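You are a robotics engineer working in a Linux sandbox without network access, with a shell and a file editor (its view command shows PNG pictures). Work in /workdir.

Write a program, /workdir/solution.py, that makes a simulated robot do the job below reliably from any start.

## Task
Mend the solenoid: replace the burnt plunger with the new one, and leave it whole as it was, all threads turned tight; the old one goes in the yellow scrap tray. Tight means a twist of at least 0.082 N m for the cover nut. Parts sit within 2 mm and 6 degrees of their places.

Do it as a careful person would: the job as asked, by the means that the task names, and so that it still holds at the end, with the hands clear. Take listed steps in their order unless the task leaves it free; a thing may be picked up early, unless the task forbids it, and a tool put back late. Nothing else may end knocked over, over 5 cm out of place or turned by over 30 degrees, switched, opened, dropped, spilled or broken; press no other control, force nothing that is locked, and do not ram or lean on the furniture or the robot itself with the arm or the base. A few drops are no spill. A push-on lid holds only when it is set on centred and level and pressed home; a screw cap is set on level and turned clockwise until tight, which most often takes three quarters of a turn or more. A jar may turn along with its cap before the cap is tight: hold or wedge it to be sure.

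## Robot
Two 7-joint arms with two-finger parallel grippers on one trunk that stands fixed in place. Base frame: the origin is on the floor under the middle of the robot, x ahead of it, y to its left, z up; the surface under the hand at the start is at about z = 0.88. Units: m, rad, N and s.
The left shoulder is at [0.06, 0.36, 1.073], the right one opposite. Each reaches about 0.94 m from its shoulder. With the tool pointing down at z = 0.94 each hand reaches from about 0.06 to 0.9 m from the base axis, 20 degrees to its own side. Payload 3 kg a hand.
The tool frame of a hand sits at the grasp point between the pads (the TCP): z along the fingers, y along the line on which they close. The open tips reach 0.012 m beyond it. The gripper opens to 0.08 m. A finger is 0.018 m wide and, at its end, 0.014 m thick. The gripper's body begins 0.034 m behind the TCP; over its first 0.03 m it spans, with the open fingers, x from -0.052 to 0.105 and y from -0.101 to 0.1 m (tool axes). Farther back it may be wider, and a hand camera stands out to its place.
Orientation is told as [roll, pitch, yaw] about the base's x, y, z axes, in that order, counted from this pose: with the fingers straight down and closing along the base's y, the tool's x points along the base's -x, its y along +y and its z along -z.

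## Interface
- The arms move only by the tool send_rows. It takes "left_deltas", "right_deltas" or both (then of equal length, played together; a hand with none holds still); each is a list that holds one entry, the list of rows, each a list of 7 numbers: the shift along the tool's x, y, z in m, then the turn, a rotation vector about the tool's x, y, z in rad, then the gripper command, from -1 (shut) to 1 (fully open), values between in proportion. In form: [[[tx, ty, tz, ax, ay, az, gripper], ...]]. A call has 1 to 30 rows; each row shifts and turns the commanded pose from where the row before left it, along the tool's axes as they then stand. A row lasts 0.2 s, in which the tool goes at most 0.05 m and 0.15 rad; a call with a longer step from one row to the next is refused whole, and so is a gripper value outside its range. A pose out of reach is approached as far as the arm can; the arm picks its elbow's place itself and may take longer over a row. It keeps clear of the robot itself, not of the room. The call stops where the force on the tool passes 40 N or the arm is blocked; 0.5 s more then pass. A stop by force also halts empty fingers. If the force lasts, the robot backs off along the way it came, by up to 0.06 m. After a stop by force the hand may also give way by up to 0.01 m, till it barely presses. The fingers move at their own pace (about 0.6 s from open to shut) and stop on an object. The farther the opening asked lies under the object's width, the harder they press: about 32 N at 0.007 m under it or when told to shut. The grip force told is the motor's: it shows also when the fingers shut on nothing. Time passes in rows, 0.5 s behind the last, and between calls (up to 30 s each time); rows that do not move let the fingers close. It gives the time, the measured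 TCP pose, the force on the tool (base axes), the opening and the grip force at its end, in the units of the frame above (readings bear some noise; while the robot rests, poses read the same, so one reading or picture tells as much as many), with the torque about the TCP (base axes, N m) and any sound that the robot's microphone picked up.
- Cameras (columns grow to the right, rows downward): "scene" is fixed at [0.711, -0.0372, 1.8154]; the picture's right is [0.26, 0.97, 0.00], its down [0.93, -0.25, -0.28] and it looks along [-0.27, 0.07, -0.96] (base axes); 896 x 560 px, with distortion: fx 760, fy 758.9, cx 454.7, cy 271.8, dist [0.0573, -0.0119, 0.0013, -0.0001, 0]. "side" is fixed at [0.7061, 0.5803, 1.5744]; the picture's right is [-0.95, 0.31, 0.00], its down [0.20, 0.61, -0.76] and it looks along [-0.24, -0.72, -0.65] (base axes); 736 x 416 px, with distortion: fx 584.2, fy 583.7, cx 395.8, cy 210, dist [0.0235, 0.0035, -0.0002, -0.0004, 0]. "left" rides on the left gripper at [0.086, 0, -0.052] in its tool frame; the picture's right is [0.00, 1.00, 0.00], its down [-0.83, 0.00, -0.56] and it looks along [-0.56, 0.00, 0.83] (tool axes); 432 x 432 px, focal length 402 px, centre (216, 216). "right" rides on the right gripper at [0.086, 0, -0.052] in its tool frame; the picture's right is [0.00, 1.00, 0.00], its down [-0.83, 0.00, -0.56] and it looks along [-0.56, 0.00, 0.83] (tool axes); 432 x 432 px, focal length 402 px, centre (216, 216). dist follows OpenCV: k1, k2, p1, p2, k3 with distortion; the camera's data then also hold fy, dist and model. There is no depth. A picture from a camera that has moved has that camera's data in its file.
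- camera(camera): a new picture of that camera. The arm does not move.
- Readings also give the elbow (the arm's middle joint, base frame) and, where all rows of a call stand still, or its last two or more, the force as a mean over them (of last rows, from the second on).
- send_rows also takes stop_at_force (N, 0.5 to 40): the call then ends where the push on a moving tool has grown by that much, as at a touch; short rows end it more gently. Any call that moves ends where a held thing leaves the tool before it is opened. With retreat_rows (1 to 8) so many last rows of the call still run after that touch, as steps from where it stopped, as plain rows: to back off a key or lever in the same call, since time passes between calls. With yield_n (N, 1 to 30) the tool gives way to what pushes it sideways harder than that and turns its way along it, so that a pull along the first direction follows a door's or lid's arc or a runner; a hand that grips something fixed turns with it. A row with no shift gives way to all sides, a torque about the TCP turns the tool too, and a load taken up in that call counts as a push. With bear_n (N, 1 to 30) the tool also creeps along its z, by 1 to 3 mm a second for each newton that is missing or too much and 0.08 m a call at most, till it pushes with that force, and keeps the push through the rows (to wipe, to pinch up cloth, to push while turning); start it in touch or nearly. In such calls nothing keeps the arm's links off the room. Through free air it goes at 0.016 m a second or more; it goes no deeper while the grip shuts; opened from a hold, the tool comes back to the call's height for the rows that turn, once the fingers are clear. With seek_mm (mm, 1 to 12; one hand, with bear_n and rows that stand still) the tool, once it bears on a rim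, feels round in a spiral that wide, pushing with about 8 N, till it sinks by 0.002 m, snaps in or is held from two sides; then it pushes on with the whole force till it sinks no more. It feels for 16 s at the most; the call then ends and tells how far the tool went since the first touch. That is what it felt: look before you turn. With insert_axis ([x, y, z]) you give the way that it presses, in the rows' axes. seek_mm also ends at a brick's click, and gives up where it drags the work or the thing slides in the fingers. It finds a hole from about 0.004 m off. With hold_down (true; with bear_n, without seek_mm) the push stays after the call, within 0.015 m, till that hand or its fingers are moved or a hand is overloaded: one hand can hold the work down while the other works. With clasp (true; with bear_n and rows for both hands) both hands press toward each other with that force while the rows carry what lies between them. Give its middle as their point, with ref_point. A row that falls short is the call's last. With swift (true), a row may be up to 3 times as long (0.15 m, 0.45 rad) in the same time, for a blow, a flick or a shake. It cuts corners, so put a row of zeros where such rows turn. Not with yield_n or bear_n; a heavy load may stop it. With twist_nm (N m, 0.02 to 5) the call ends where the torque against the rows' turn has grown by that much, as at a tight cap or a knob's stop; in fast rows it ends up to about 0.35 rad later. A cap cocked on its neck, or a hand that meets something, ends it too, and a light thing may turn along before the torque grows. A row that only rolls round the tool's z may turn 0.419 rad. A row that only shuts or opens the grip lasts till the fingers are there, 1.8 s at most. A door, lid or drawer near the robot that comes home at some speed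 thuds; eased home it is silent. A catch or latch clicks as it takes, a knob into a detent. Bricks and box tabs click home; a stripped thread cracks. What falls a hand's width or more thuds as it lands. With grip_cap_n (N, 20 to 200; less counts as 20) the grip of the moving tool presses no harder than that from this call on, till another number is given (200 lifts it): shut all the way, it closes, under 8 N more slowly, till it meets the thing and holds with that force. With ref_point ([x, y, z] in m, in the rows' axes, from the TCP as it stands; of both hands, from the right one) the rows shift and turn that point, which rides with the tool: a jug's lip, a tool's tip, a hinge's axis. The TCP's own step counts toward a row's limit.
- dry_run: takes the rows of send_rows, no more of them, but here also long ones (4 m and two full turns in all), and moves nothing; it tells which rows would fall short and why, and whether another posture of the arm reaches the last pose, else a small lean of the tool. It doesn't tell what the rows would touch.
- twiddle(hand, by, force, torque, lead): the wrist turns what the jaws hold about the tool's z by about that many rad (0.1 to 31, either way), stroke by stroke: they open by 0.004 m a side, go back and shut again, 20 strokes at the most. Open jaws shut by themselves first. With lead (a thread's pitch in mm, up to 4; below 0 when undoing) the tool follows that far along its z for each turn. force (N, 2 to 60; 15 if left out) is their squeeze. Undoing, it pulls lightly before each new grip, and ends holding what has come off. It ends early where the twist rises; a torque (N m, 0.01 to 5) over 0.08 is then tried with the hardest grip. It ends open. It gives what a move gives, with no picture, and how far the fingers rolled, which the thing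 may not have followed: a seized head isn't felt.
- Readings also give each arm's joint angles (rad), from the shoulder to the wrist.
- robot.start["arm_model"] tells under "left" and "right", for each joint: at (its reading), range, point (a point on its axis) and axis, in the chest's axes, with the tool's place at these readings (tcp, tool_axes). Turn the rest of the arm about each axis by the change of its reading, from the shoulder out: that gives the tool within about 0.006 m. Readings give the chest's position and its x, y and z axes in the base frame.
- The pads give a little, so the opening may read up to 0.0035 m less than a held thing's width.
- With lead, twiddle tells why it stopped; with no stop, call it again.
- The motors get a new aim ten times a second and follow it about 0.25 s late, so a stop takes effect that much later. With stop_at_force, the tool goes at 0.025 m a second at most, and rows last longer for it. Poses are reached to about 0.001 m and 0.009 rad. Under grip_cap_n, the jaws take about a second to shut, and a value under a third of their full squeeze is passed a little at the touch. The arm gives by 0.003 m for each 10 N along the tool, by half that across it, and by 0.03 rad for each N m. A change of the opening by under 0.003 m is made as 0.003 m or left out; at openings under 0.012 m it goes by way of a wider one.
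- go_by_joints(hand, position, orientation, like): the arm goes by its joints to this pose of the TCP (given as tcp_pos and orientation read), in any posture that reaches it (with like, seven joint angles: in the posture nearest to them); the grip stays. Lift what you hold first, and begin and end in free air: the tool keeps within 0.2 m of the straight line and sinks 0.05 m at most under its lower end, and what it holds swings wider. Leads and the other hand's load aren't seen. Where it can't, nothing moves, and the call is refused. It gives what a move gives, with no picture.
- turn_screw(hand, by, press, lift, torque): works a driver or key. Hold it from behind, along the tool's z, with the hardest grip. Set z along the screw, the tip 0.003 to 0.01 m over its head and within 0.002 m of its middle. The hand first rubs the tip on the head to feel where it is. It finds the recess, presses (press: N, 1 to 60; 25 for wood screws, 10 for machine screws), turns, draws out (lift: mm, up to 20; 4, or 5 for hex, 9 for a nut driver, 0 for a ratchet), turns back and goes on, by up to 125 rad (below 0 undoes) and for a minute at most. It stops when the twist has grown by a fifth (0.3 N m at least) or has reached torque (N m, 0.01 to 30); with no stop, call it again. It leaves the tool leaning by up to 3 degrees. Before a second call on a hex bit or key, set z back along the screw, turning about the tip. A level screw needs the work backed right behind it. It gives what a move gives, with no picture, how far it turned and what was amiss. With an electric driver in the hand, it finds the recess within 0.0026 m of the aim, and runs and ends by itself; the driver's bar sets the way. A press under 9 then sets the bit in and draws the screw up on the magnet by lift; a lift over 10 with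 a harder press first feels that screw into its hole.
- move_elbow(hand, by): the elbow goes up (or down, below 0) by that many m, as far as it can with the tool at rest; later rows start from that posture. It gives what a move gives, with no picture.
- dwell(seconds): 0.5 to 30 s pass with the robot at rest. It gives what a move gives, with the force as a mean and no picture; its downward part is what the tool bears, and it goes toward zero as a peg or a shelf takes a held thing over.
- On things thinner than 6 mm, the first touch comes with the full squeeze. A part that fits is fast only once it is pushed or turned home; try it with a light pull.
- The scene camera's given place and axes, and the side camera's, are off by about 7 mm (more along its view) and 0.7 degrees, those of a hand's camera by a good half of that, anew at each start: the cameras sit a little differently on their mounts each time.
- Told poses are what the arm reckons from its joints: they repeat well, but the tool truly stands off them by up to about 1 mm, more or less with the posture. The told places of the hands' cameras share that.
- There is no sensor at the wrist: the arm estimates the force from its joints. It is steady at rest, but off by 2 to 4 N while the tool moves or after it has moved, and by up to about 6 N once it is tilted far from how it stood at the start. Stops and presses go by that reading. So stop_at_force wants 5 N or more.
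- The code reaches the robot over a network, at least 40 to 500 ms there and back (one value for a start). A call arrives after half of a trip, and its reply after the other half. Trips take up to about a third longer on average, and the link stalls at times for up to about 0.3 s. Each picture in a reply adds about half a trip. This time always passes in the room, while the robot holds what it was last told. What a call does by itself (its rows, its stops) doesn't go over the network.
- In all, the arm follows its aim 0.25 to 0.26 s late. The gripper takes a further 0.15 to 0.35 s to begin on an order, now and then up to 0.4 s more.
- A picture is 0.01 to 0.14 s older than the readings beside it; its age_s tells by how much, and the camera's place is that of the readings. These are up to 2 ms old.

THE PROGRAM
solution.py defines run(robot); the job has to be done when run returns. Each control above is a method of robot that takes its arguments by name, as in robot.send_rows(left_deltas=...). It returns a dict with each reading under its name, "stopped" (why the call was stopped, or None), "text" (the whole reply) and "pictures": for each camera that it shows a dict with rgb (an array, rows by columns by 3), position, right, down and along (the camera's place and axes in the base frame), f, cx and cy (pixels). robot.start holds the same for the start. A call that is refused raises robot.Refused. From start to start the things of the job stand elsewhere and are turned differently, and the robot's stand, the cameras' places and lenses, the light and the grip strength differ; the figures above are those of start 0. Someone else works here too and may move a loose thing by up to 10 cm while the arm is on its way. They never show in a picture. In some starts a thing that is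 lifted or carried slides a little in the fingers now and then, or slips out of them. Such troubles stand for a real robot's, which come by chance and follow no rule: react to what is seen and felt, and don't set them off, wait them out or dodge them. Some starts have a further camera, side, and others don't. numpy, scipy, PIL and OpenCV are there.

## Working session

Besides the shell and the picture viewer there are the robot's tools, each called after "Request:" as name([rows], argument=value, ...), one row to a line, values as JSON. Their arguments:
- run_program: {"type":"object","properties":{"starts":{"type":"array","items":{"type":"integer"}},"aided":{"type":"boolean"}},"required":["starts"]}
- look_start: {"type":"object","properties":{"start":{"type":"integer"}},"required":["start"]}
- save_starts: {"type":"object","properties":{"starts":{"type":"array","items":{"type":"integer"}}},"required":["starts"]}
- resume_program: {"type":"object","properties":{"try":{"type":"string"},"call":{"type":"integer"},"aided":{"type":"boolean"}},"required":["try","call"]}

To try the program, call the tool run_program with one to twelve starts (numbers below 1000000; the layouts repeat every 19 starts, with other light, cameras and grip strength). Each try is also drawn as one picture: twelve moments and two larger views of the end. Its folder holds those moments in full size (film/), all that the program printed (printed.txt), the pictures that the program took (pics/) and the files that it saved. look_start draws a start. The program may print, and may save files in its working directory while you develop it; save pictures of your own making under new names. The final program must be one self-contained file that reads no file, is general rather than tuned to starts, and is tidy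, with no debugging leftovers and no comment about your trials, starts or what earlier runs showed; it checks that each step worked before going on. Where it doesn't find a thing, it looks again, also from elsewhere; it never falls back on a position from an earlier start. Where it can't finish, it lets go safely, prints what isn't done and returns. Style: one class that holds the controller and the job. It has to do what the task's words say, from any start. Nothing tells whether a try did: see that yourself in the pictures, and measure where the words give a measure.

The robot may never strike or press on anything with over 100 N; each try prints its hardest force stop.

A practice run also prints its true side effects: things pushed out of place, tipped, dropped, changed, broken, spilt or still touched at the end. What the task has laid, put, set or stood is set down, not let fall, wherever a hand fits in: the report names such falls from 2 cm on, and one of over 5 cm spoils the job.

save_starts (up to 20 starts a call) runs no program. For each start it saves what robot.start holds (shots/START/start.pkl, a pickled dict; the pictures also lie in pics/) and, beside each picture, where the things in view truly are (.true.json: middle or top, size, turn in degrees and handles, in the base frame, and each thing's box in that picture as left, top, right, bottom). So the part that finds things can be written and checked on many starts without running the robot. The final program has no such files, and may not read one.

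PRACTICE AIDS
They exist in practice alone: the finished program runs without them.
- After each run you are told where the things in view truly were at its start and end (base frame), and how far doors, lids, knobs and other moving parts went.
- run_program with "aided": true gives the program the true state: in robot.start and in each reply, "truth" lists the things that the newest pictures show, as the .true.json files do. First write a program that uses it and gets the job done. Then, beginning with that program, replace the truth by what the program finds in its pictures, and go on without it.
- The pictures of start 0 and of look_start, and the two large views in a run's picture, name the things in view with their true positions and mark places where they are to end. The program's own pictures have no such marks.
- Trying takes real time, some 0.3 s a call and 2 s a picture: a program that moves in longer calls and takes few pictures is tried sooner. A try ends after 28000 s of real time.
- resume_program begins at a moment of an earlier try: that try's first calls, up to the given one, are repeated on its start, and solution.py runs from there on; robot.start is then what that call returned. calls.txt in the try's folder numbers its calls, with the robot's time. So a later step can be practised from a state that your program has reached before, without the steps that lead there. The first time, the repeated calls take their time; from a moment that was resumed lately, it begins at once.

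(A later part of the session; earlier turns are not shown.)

View /workdir/my/scenes0.png

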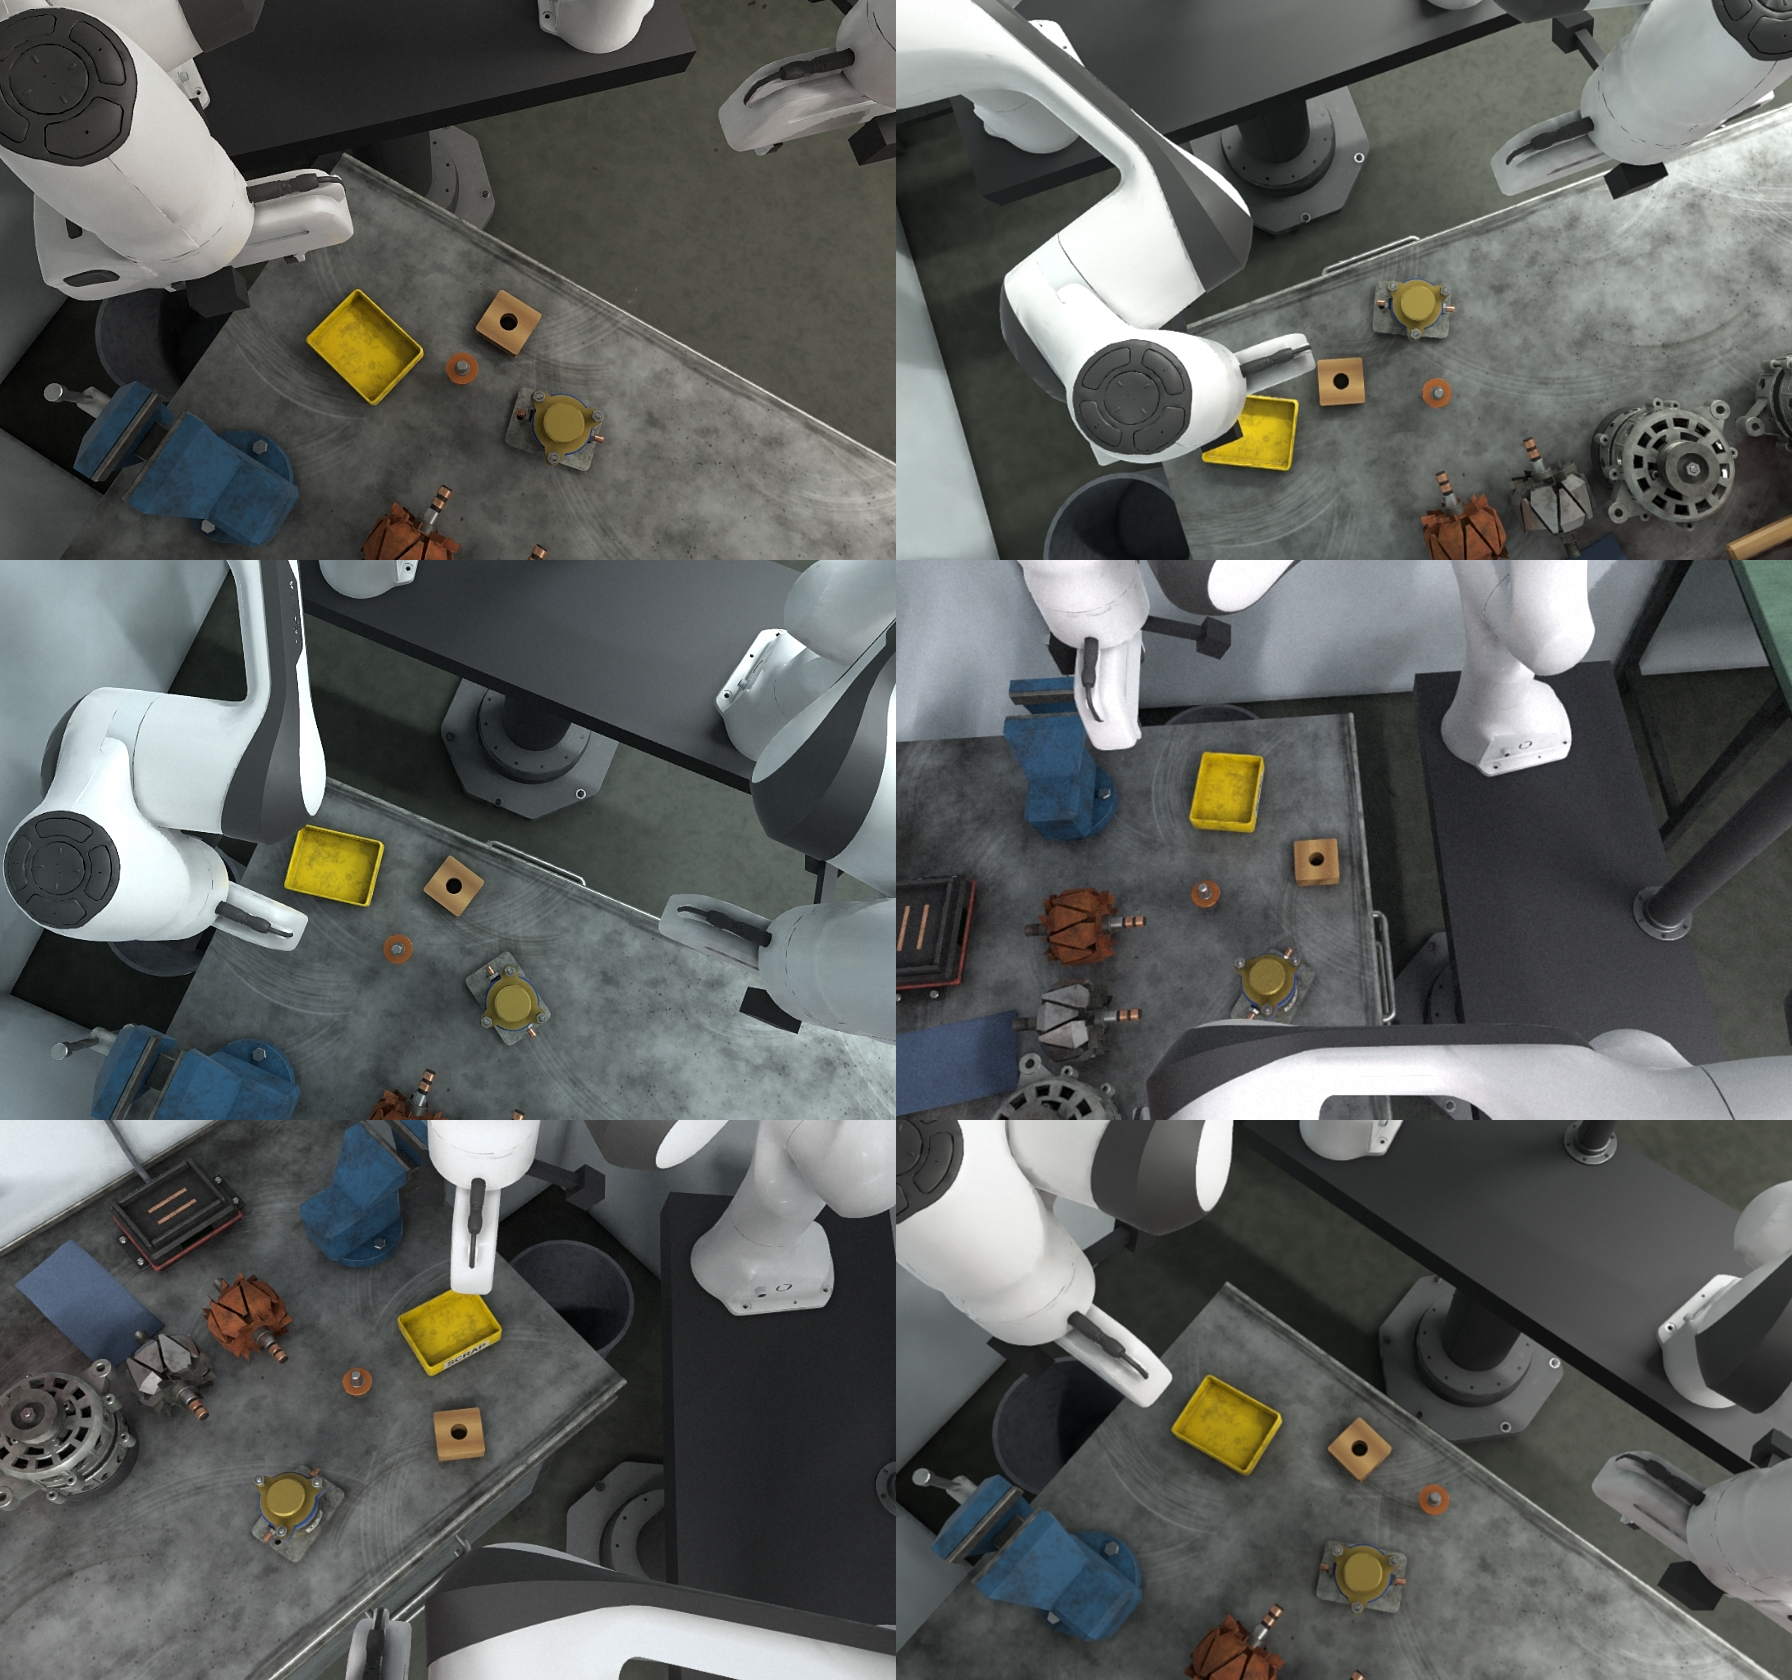

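View /workdir/my/scenes6.png

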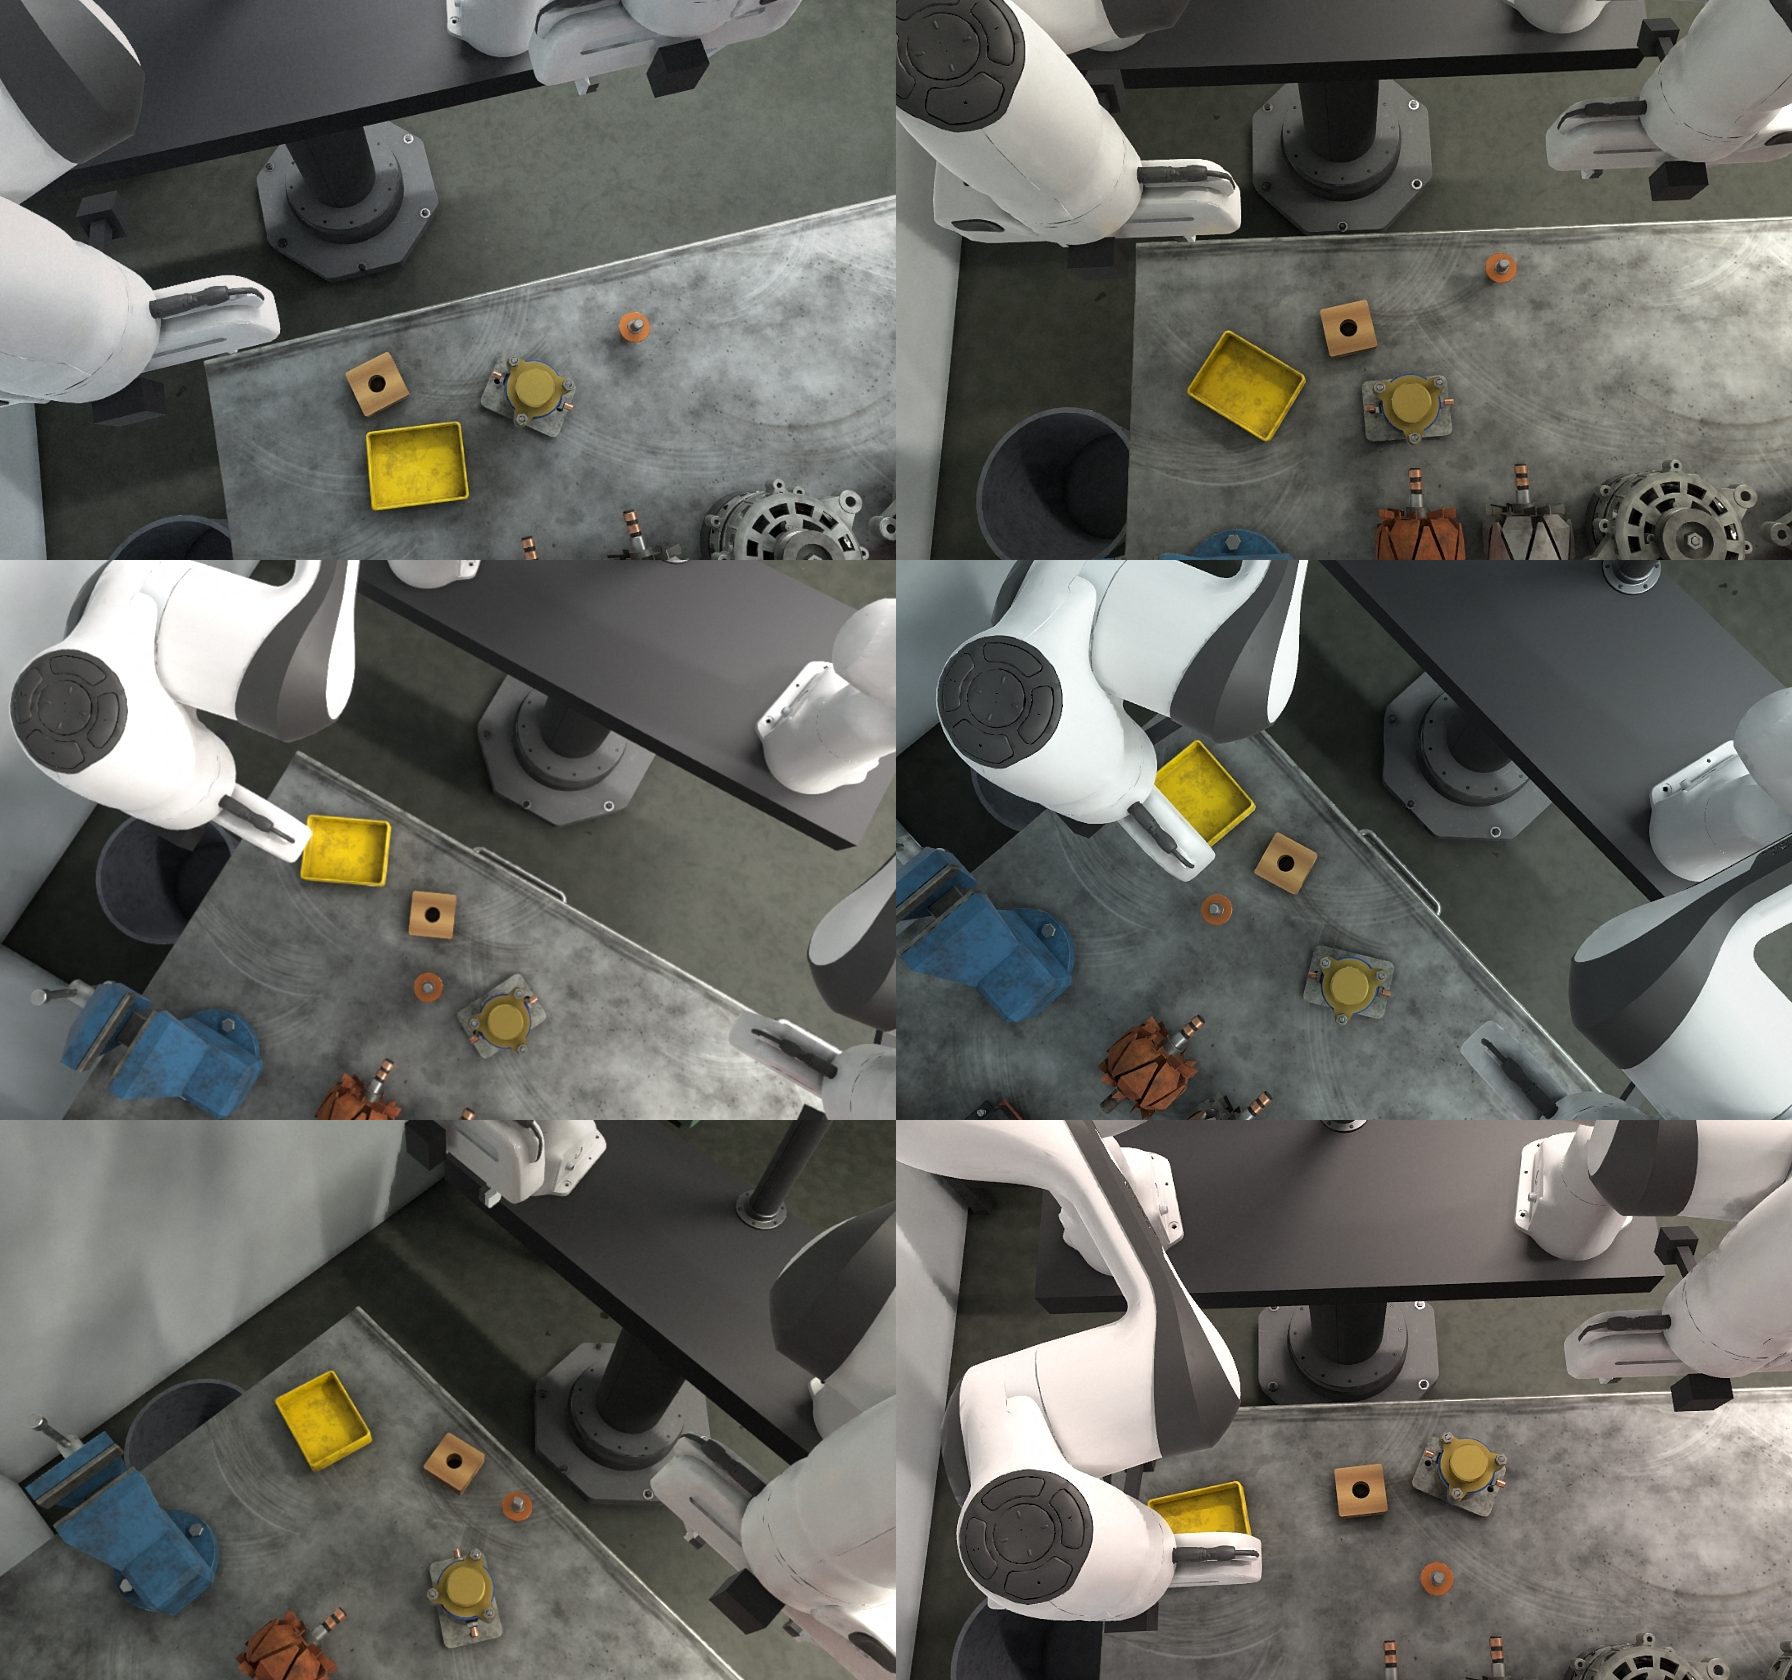

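View /workdir/my/scenes12.png

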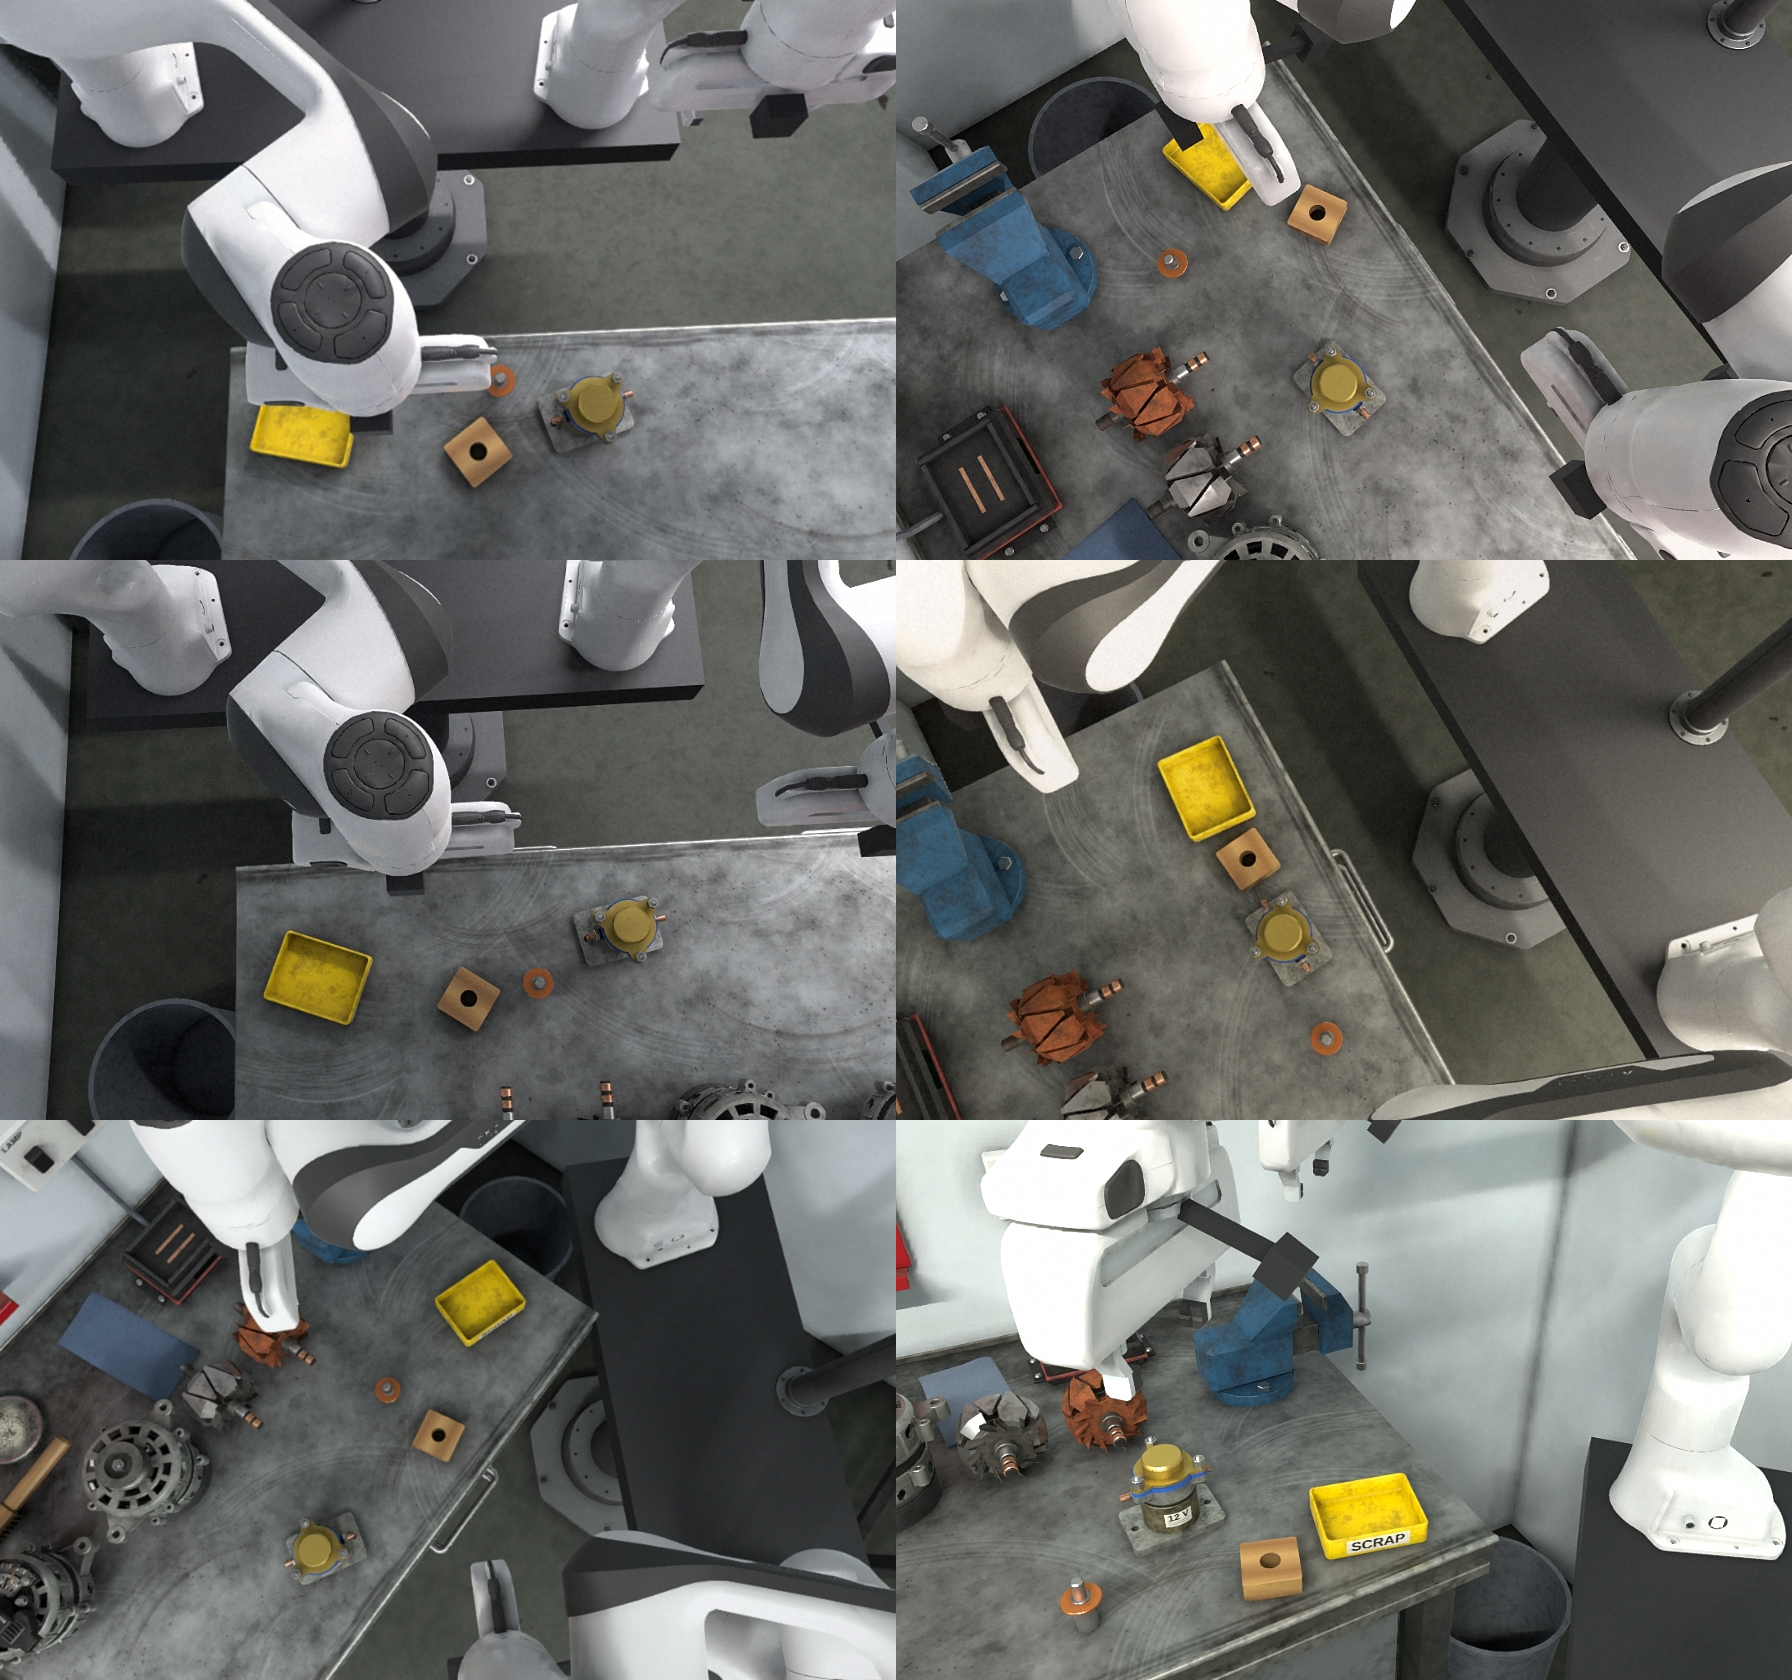

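```bash
cd /workdir; mkdir -p dev; cat > dev/base.py <<'E'
import numpy as np, cv2, pickle, time
from scipy.spatial.transform import Rotation as Rot
R0 = np.diag([-1.0, 1.0, -1.0])
def rot(yaw=0, pitch=0, roll=0):
    return Rot.from_euler('xyz', [roll, pitch, yaw]).as_matrix() @ R0
def down(yaw, lean=0.0):
    return rot(yaw) @ Rot.from_rotvec([0, lean, 0]).as_matrix()
class B:
    def __init__(s, robot):
        s.r = robot; s.last = robot.start; s.g = {'left': 1.0, 'right': 1.0}; s.n = 0
        s.truth = {}
        s.note(robot.start)
    def note(s, o):
        s.last = o
        if o.get('truth'):
            s.T = o['truth']
        return o
    def pose(s, h):
        r, p, y = s.last[h + '_orientation']
        return np.array(s.last[h + '_tcp_pos'], float), rot(y, p, r)
    def go(s, h, p=None, R=None, g=None, step=0.045, astep=0.14, hold=0, **kw):
        p0, Ra = s.pose(h)
        p = p0 if p is None else np.array(p, float); R = Ra if R is None else R
        if g is not None: s.g[h] = g
        rv = Rot.from_matrix(Ra.T @ R).as_rotvec()
        n = max(1, int(np.ceil(max(np.linalg.norm(p - p0) / step, np.linalg.norm(rv) / astep))))
        rows = []; Rc = Ra
        for i in range(n):
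            rows.append([*(Rc.T @ (p - p0) / n), *(rv / n), s.g[h]])
            Rc = Rc @ Rot.from_rotvec(rv / n).as_matrix()
        rows += [[0] * 6 + [s.g[h]]] * hold
        for i in range(0, len(rows), 30):
            o = s.note(s.r.send_rows(**{h + '_deltas': [[[float(x) for x in r] for r in rows[i:i + 30]]]}, **kw))
            if o['stopped']: print('STOP', o['stopped']); break
        return o
    def show(s, h, tag=''):
        o = s.last
        print(tag, 't', o['time'], o[h + '_tcp_pos'], o[h + '_orientation'], 'F', o[h + '_contact_force'], 'T', o[h + '_ft_torque'], 'gap', o[h + '_finger_gap'], o[h + '_grip_force'], 'q', o[h + '_joint angles'])
    def pic(s, c):
        o = s.note(s.r.camera(camera=c)); return o['pictures'][c]
    def look_at(s, h, P, yaw, lean, dist):
        R = down(yaw, lean)
        al = R @ np.array([-0.5636, 0, 0.826])
        cam = np.array(P) - al * dist
        s.go(h, cam - R @ np.array([0.086, 0, -0.052]), R)
        s.show(h, 'look')
        return s.pic(h)
E
cat > dev/e1.py <<'E'
def run(robot):
    b = B(robot)
    T = robot.start['truth']
    print(type(T), T if not isinstance(T, list) else T[:2])
    things = T if isinstance(T, list) else T['things']
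    nuts = np.array([t['centre'] for t in things if t['name'] == 'cover nut'])
    c = nuts.mean(0)
    pl = np.array([t['centre'] for t in things if t['name'] == 'new plunger'][0])
    o = b.go('left', [0.45, 0.5, 1.25])
    print(o['text']); print(list(o.keys()), list(o['pictures']))
    b.look_at('right', c, 0, 0, 0.22)
    b.look_at('right', c, 0, 0, 0.15)
    b.look_at('right', c, 0, 0.6, 0.16)
    b.look_at('right', c, 1.0, 0, 0.15)
    b.look_at('right', c - [0, 0, 0.03], 1.0, -0.4, 0.2)
    b.look_at('right', c - [0, 0, 0.03], 0.0, -0.4, 0.2)
    b.look_at('right', c - [0, 0, 0.03], -1.0, -0.4, 0.2)
    b.look_at('right', pl, 0, 0, 0.22)
    b.look_at('right', pl, -1.0, -0.3, 0.18)
    print(b.last['text'])
E
cat dev/base.py dev/e1.py > solution.py
```

```text
(no output)
```

Request:
run_program(starts=[1], aided=true)

```text
start 1: the program crashed; ended at 5 s after 3 calls; force stops 0; side effects: none; picture: runs/002_start1/film.png
truly, at the start (base frame, m): solenoid body middle [0.585, 0.065, 0.927], turned -116.0 degrees; new plunger middle [0.696, 0.054, 0.911], turned 170.0 degrees; cover seal middle [0.586, 0.064, 0.954], turned -116.0 degrees; solenoid cover middle [0.587, 0.064, 0.966], turned -116.0 degrees; cover nut middle [0.615, 0.05, 0.965], turned -116.0 degrees; cover nut middle [0.577, 0.105, 0.965], turned -116.0 degrees; cover nut middle [0.548, 0.045, 0.965], turned -116.0 degrees; yellow scrap tray top [0.655, -0.192, 0.884], turned -117.0 degrees; yellow scrap tray middle [0.655, -0.192, 0.894], turned -117.0 degrees; wooden plunger block middle [0.637, -0.059, 0.891], turned -107.0 degrees; vice jaw middle [0.91, -0.278, 0.958], slid to 0.03 (shut 0.0, open 0.09); rusty rotor middle [0.863, 0.02, 0.929], turned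 -90.0 degrees; shaft nut middle [0.865, 0.28, 1.026], turned -70.0 degrees; ribbed pulley middle [0.865, 0.28, 1.017], turned -70.0 degrees; vice handle middle [0.91, -0.366, 0.942], turned to 2160.0 degrees (shut 0.0, open 6480.0); pulley-up alternator middle [0.865, 0.28, 0.956], turned -70.0 degrees
truly, at the end (base frame, m): solenoid body middle [0.585, 0.065, 0.927], turned -116.0 degrees; new plunger middle [0.696, 0.054, 0.911], turned 170.0 degrees; cover seal middle [0.586, 0.064, 0.954], turned -116.0 degrees; solenoid cover middle [0.587, 0.064, 0.966], turned -116.0 degrees; cover nut middle [0.615, 0.05, 0.965], turned -116.0 degrees; cover nut middle [0.577, 0.105, 0.965], turned -116.0 degrees; cover nut middle [0.548, 0.045, 0.965], turned -116.0 degrees; yellow scrap tray top [0.655, -0.192, 0.884], turned -117.0 degrees; wooden plunger block middle [0.637, -0.059, 0.891], turned -107.0 degrees; yellow scrap tray middle [0.655, -0.192, 0.894], turned -117.0 degrees; rusty rotor middle [0.863, 0.02, 0.929], turned -90.0 degrees; upper right drawer middle [0.641, 0.052, 0.736], slid to 0.0 (shut 0.0, open 0.32); bright rotor middle [0.863, 0.14, 0.929], turned -90.0 degrees; shaft nut middle [0.865, 0.28, 1.026], turned -70.0 degrees; ribbed pulley middle [0.865, 0.28, 1.017], turned -70.0 degrees; pulley-up alternator middle [0.865, 0.28, 0.956], turned -70.0 degrees
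truly, parts that move: vice jaw slides from 0 (shut) to 90 (open) mm: 30 at the start, 30 to 30 on the way, 30 at the end; vice handle turns from 0 (shut) to 6480 (open) degrees: 2160 at the start, 2160 to 2160 on the way, 2160 at the end; upper right drawer slides from 0 (shut) to 320 (open) mm: 0 at the start, 0 to 0 on the way, 0 at the end
<class 'list'> [{'name': 'solenoid body', 'centre': [0.585, 0.065, 0.927], 'size': [0.104, 0.082, 0.094], 'yaw': -116.0, 'tilt': 0, 'foot_top_z': [0.88, 0.974]}, {'name': 'new plunger', 'centre': [0.696, 0.054, 0.911], 'size': [0.038, 0.038, 0.062], 'yaw': 170.0, 'tilt': 0, 'foot_top_z': [0.88, 0.942]}]
time: 2.2
left_tcp_pos: [0.4502, 0.5001, 1.2494]
left_orientation: [0.0, 0.0, -0.002]
left_contact_force: [0.8, 0.4, 0.3]
left_ft_torque: [-0.02, 0.03, 0.1]
left_finger_gap: 0.0801
left_grip_force: 0.0
left_joint angles: [-0.056, -0.457, -0.222, 2.065, -0.098, 1.525, -0.253]
left_elbow: [-0.0079, 0.3739, 1.3921]
right_tcp_pos: [0.5982, -0.1736, 1.1402]
right_orientation: [0.0, 0.001, 0.0]
right_contact_force: [-1.4, -1.2, 2.1]
right_ft_torque: [0.1, -0.1, -0.02]
right_finger_gap: 0.0801
right_grip_force: 0.0
right_joint angles: [0.257, 0.026, 0.077, 1.855, -0.002, 1.262, 0.335]
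right_elbow: [0.1461, -0.3308, 1.3871]
left joints allow a turn about the tool's z of: [4.538, -2.443]
chest position: [-0.0, -0.0002, 1.073]
chest axes: [[1.0, 0.0001, -0.0001], [-0.0001, 1.0, 0.0002], [0.0001, -0.0002, 1.0]]
['stopped', 'text', 'time', 'left_tcp_pos', 'left_orientation', 'left_contact_force', 'left_ft_torque', 'left_finger_gap', 'left_grip_force', 'left_joint angles', 'left_elbow', 'right_tcp_pos', 'right_orientation', 'right_contact_force', 'right_ft_torque', 'right_finger_gap', 'right_grip_force', 'right_joint angles', 'right_elbow', "left joints allow a turn about the tool's z of", 'chest position', 'chest axes', 'truth', 'pictures'] []
look t 4.4 [0.5414, 0.067, 1.0949] [-0.003, 0.002, 0.0] F [-0.4, -0.4, 1.5] T [0.02, -0.23, 0.0] gap 0.0801 0.0 q [0.503, 0.29, 0.257, 1.632, -0.079, 1.236, 0.775]
Traceback (most recent call last):
  File "solution.py", line 59, in run
    b.look_at('right', c, 0, 0, 0.15)
    ~~~~~~~~~^^^^^^^^^^^^^^^^^^^^^^^^
  File "solution.py", line 45, in look_at
    s.go(h, cam - R @ np.array([0.086, 0, -0.052]), R)
    ~~~~^^^^^^^^^^^^^^^^^^^^^^^^^^^^^^^^^^^^^^^^^^^^^^
  File "solution.py", line 22, in go
    p0, Ra = s.pose(h)
             ~~~~~~^^^
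  File "solution.py", line 19, in pose
    r, p, y = s.last[h + '_orientation']
              ~~~~~~^^^^^^^^^^^^^^^^^^^^
KeyError: 'right_orientation'
```

```bash
cd /workdir; python3 - <<'E'
s=open('dev/base.py').read()
s=s.replace("        s.last = o\n        if o.get","        if 'left_tcp_pos' in o: s.last = o\n        if o.get")
open('dev/base.py','w').write(s)
E
cat dev/base.py dev/e1.py > solution.py; ls -R runs/002_start1 | head -40; cat runs/002_start1/calls.txt
```

```text
runs/002_start1:
calls.txt
film
film.png
pics
printed.txt
solution.py

runs/002_start1/film:
00_0s.png
01_0s.png
02_0s.png
03_0s.png
04_0s.png
05_0s.png
06_5s.png
07_5s.png
08_5s.png
09_5s.png
10_5s.png
11_5s.png

runs/002_start1/pics:
000_left.json
000_left.png
000_right.json
000_right.png
000_scene.json
000_scene.png
000_side.json
000_side.png
003_right.json
003_right.png
1 2.2 s send_rows
2 4.4 s send_rows
3 4.9 s camera
```

Request:
run_program(starts=[1], aided=true)

```text
start 1: the program ran to its end; ended at 30 s after 19 calls; force stops 0; side effects: none; picture: runs/003_start1/film.png
truly, at the start (base frame, m): solenoid body middle [0.585, 0.065, 0.927], turned -116.0 degrees; new plunger middle [0.696, 0.054, 0.911], turned 170.0 degrees; cover seal middle [0.586, 0.064, 0.954], turned -116.0 degrees; solenoid cover middle [0.587, 0.064, 0.966], turned -116.0 degrees; cover nut middle [0.615, 0.05, 0.965], turned -116.0 degrees; cover nut middle [0.577, 0.105, 0.965], turned -116.0 degrees; cover nut middle [0.548, 0.045, 0.965], turned -116.0 degrees; yellow scrap tray top [0.655, -0.192, 0.884], turned -117.0 degrees; yellow scrap tray middle [0.655, -0.192, 0.894], turned -117.0 degrees; wooden plunger block middle [0.637, -0.059, 0.891], turned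 -107.0 degrees; vice jaw middle [0.91, -0.278, 0.958], slid to 0.03 (shut 0.0, open 0.09); rusty rotor middle [0.863, 0.02, 0.929], turned -90.0 degrees; shaft nut middle [0.865, 0.28, 1.026], turned -70.0 degrees; ribbed pulley middle [0.865, 0.28, 1.017], turned -70.0 degrees; vice handle middle [0.91, -0.366, 0.942], turned to 2160.0 degrees (shut 0.0, open 6480.0); pulley-up alternator middle [0.865, 0.28, 0.956], turned -70.0 degrees
truly, at the end (base frame, m): solenoid body middle [0.585, 0.065, 0.927], turned -116.0 degrees; new plunger middle [0.696, 0.054, 0.911], turned 170.0 degrees; cover seal middle [0.586, 0.064, 0.954], turned -116.0 degrees; solenoid cover middle [0.587, 0.064, 0.966], turned -116.0 degrees; cover nut middle [0.615, 0.05, 0.965], turned -116.0 degrees; cover nut middle [0.577, 0.105, 0.965], turned -116.0 degrees; cover nut middle [0.548, 0.045, 0.965], turned -116.0 degrees; yellow scrap tray top [0.655, -0.192, 0.884], turned -117.0 degrees; wooden plunger block middle [0.637, -0.059, 0.891], turned -107.0 degrees; bright rotor middle [0.863, 0.14, 0.929], turned -90.0 degrees; rusty rotor middle [0.863, 0.02, 0.929], turned -90.0 degrees; upper right drawer middle [0.641, 0.052, 0.736], slid to 0.0 (shut 0.0, open 0.32); ribbed pulley middle [0.865, 0.28, 1.017], turned -70.0 degrees; shaft nut middle [0.865, 0.28, 1.026], turned -70.0 degrees; pulley-up alternator middle [0.865, 0.28, 0.956], turned -70.0 degrees; yellow scrap tray middle [0.655, -0.192, 0.894], turned -117.0 degrees
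truly, parts that move: vice jaw slides from 0 (shut) to 90 (open) mm: 30 at the start, 30 to 30 on the way, 30 at the end; vice handle turns from 0 (shut) to 6480 (open) degrees: 2160 at the start, 2160 to 2160 on the way, 2160 at the end; upper right drawer slides from 0 (shut) to 320 (open) mm: 0 at the start, 0 to 0 on the way, 0 at the end
right_finger_gap', 'right_grip_force', 'right_joint angles', 'right_elbow', "left joints allow a turn about the tool's z of", 'chest position', 'chest axes', 'truth', 'pictures'] []
look t 4.4 [0.5423, 0.0671, 1.095] [-0.003, 0.002, 0.0] F [-0.5, -0.2, 1.8] T [-0.01, -0.25, -0.01] gap 0.0801 0.0 q [0.503, 0.291, 0.257, 1.628, -0.079, 1.236, 0.775]
look t 6.5 [0.5804, 0.0665, 1.0372] [0.005, 0.002, 0.002] F [-1.9, 1.2, 1.8] T [-0.28, -0.3, 0.06] gap 0.0801 0.1 q [0.487, 0.419, 0.236, 1.593, -0.099, 1.14, 0.744]
look t 9.3 [0.6148, 0.0659, 1.0335] [0.0, 0.485, 0.0] F [-0.3, -0.9, -2.3] T [-0.06, 0.1, 0.26] gap 0.0801 0.0 q [0.487, 1.063, 0.269, 0.494, 0.063, 1.99, 0.681]
look t 12.7 [0.5808, 0.0683, 1.0373] [-0.002, 0.003, 1.0] F [-1.0, -0.7, -0.1] T [0.06, -0.23, 0.01] gap 0.0801 0.0 q [0.394, 0.44, 0.356, 1.58, -0.166, 1.157, -0.215]
look t 15.2 [0.5427, 0.0093, 1.0287] [0.003, -0.401, 1.0] F [-0.8, 0.6, 0.6] T [-0.1, -0.09, 0.01] gap 0.0801 0.1 q [0.204, 0.091, 0.44, 2.208, 0.225, 0.487, -0.546]
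look t 18.6 [0.5111, 0.0661, 1.0291] [0.002, -0.401, -0.006] F [-0.8, -0.3, -0.8] T [0.02, -0.28, -0.07] gap 0.0801 0.0 q [0.503, 0.154, 0.309, 2.075, -0.529, 0.7, 1.178]
look t 21.9 [0.542, 0.1241, 1.0287] [-0.001, -0.398, -1.0] F [-1.7, 0.0, 0.3] T [-0.09, -0.32, 0.02] gap 0.0801 0.1 q [0.73, 0.546, 0.209, 1.414, -0.492, 1.365, 2.063]
look t 25.3 [0.6591, 0.0547, 1.0414] [-0.001, -0.007, 0.005] F [-0.6, 0.1, 0.5] T [-0.1, -0.08, 0.01] gap 0.0801 0.0 q [0.335, 0.644, 0.393, 1.26, -0.248, 1.279, 0.721]
look t 28.7 [0.6722, 0.0909, 0.9982] [-0.006, -0.298, -1.0] F [-1.9, 0.1, -0.5] T [-0.13, -0.21, -0.07] gap 0.0801 0.1 q [0.644, 0.827, 0.108, 1.018, -0.382, 1.367, 1.812]
time: 28.7
left_tcp_pos: [0.45, 0.5006, 1.2496]
left_orientation: [0.004, 0.0, 0.0]
left_contact_force: [0.0, 0.5, 0.3]
left_ft_torque: [0.07, -0.09, -0.04]
left_finger_gap: 0.0801
left_grip_force: 0.1
left_joint angles: [-0.056, -0.459, -0.22, 2.065, -0.099, 1.525, -0.25]
left_elbow: [-0.0089, 0.3739, 1.3921]
right_tcp_pos: [0.6722, 0.0909, 0.9982]
right_orientation: [-0.006, -0.298, -1.0]
right_contact_force: [-1.9, 0.1, -0.5]
right_ft_torque: [-0.13, -0.21, -0.07]
right_finger_gap: 0.0801
right_grip_force: 0.1
right_joint angles: [0.644, 0.827, 0.108, 1.018, -0.382, 1.367, 1.812]
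right_elbow: [0.2852, -0.18, 1.2261]
right joints allow a turn about the tool's z of: [0.349, -5.585]
chest position: [-0.0, 0.0002, 1.073]
chest axes: [[1.0, 0.0, -0.0001], [0.0, 1.0, -0.0002], [0.0001, 0.0002, 1.0]]
```

```bash
cd /workdir; cat > mont.py <<'E'
import sys,glob
from PIL import Image, ImageDraw
out=sys.argv[1]; cols=int(sys.argv[2]); sc=float(sys.argv[3]); fs=sys.argv[4:]
ims=[Image.open(f).convert('RGB') for f in fs]
w=int(max(i.width for i in ims)*sc); h=int(max(i.height for i in ims)*sc)
W=Image.new('RGB',(w*cols,h*((len(ims)+cols-1)//cols)))
for k,(i,f) in enumerate(zip(ims,fs)):
    i=i.resize((int(i.width*sc),int(i.height*sc)),Image.LANCZOS)
    ImageDraw.Draw(i).text((3,3),f.split('/')[-1],fill=(255,0,255))
    W.paste(i,((k%cols)*w,(k//cols)*h))
W.save(out)
E
ls runs/003_start1/pics; python3 mont.py my/m.png 3 1.3 $(ls runs/003_start1/pics/*_right.png | tail -9)
```

```text
000_left.json
000_left.png
000_right.json
000_right.png
000_scene.json
000_scene.png
000_side.json
000_side.png
003_right.json
003_right.png
006_right.json
006_right.png
008_right.json
008_right.png
011_right.json
011_right.png
013_right.json
013_right.png
016_right.json
016_right.png
018_right.json
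018_right.png
021_right.json
021_right.png
023_right.json
023_right.png
```

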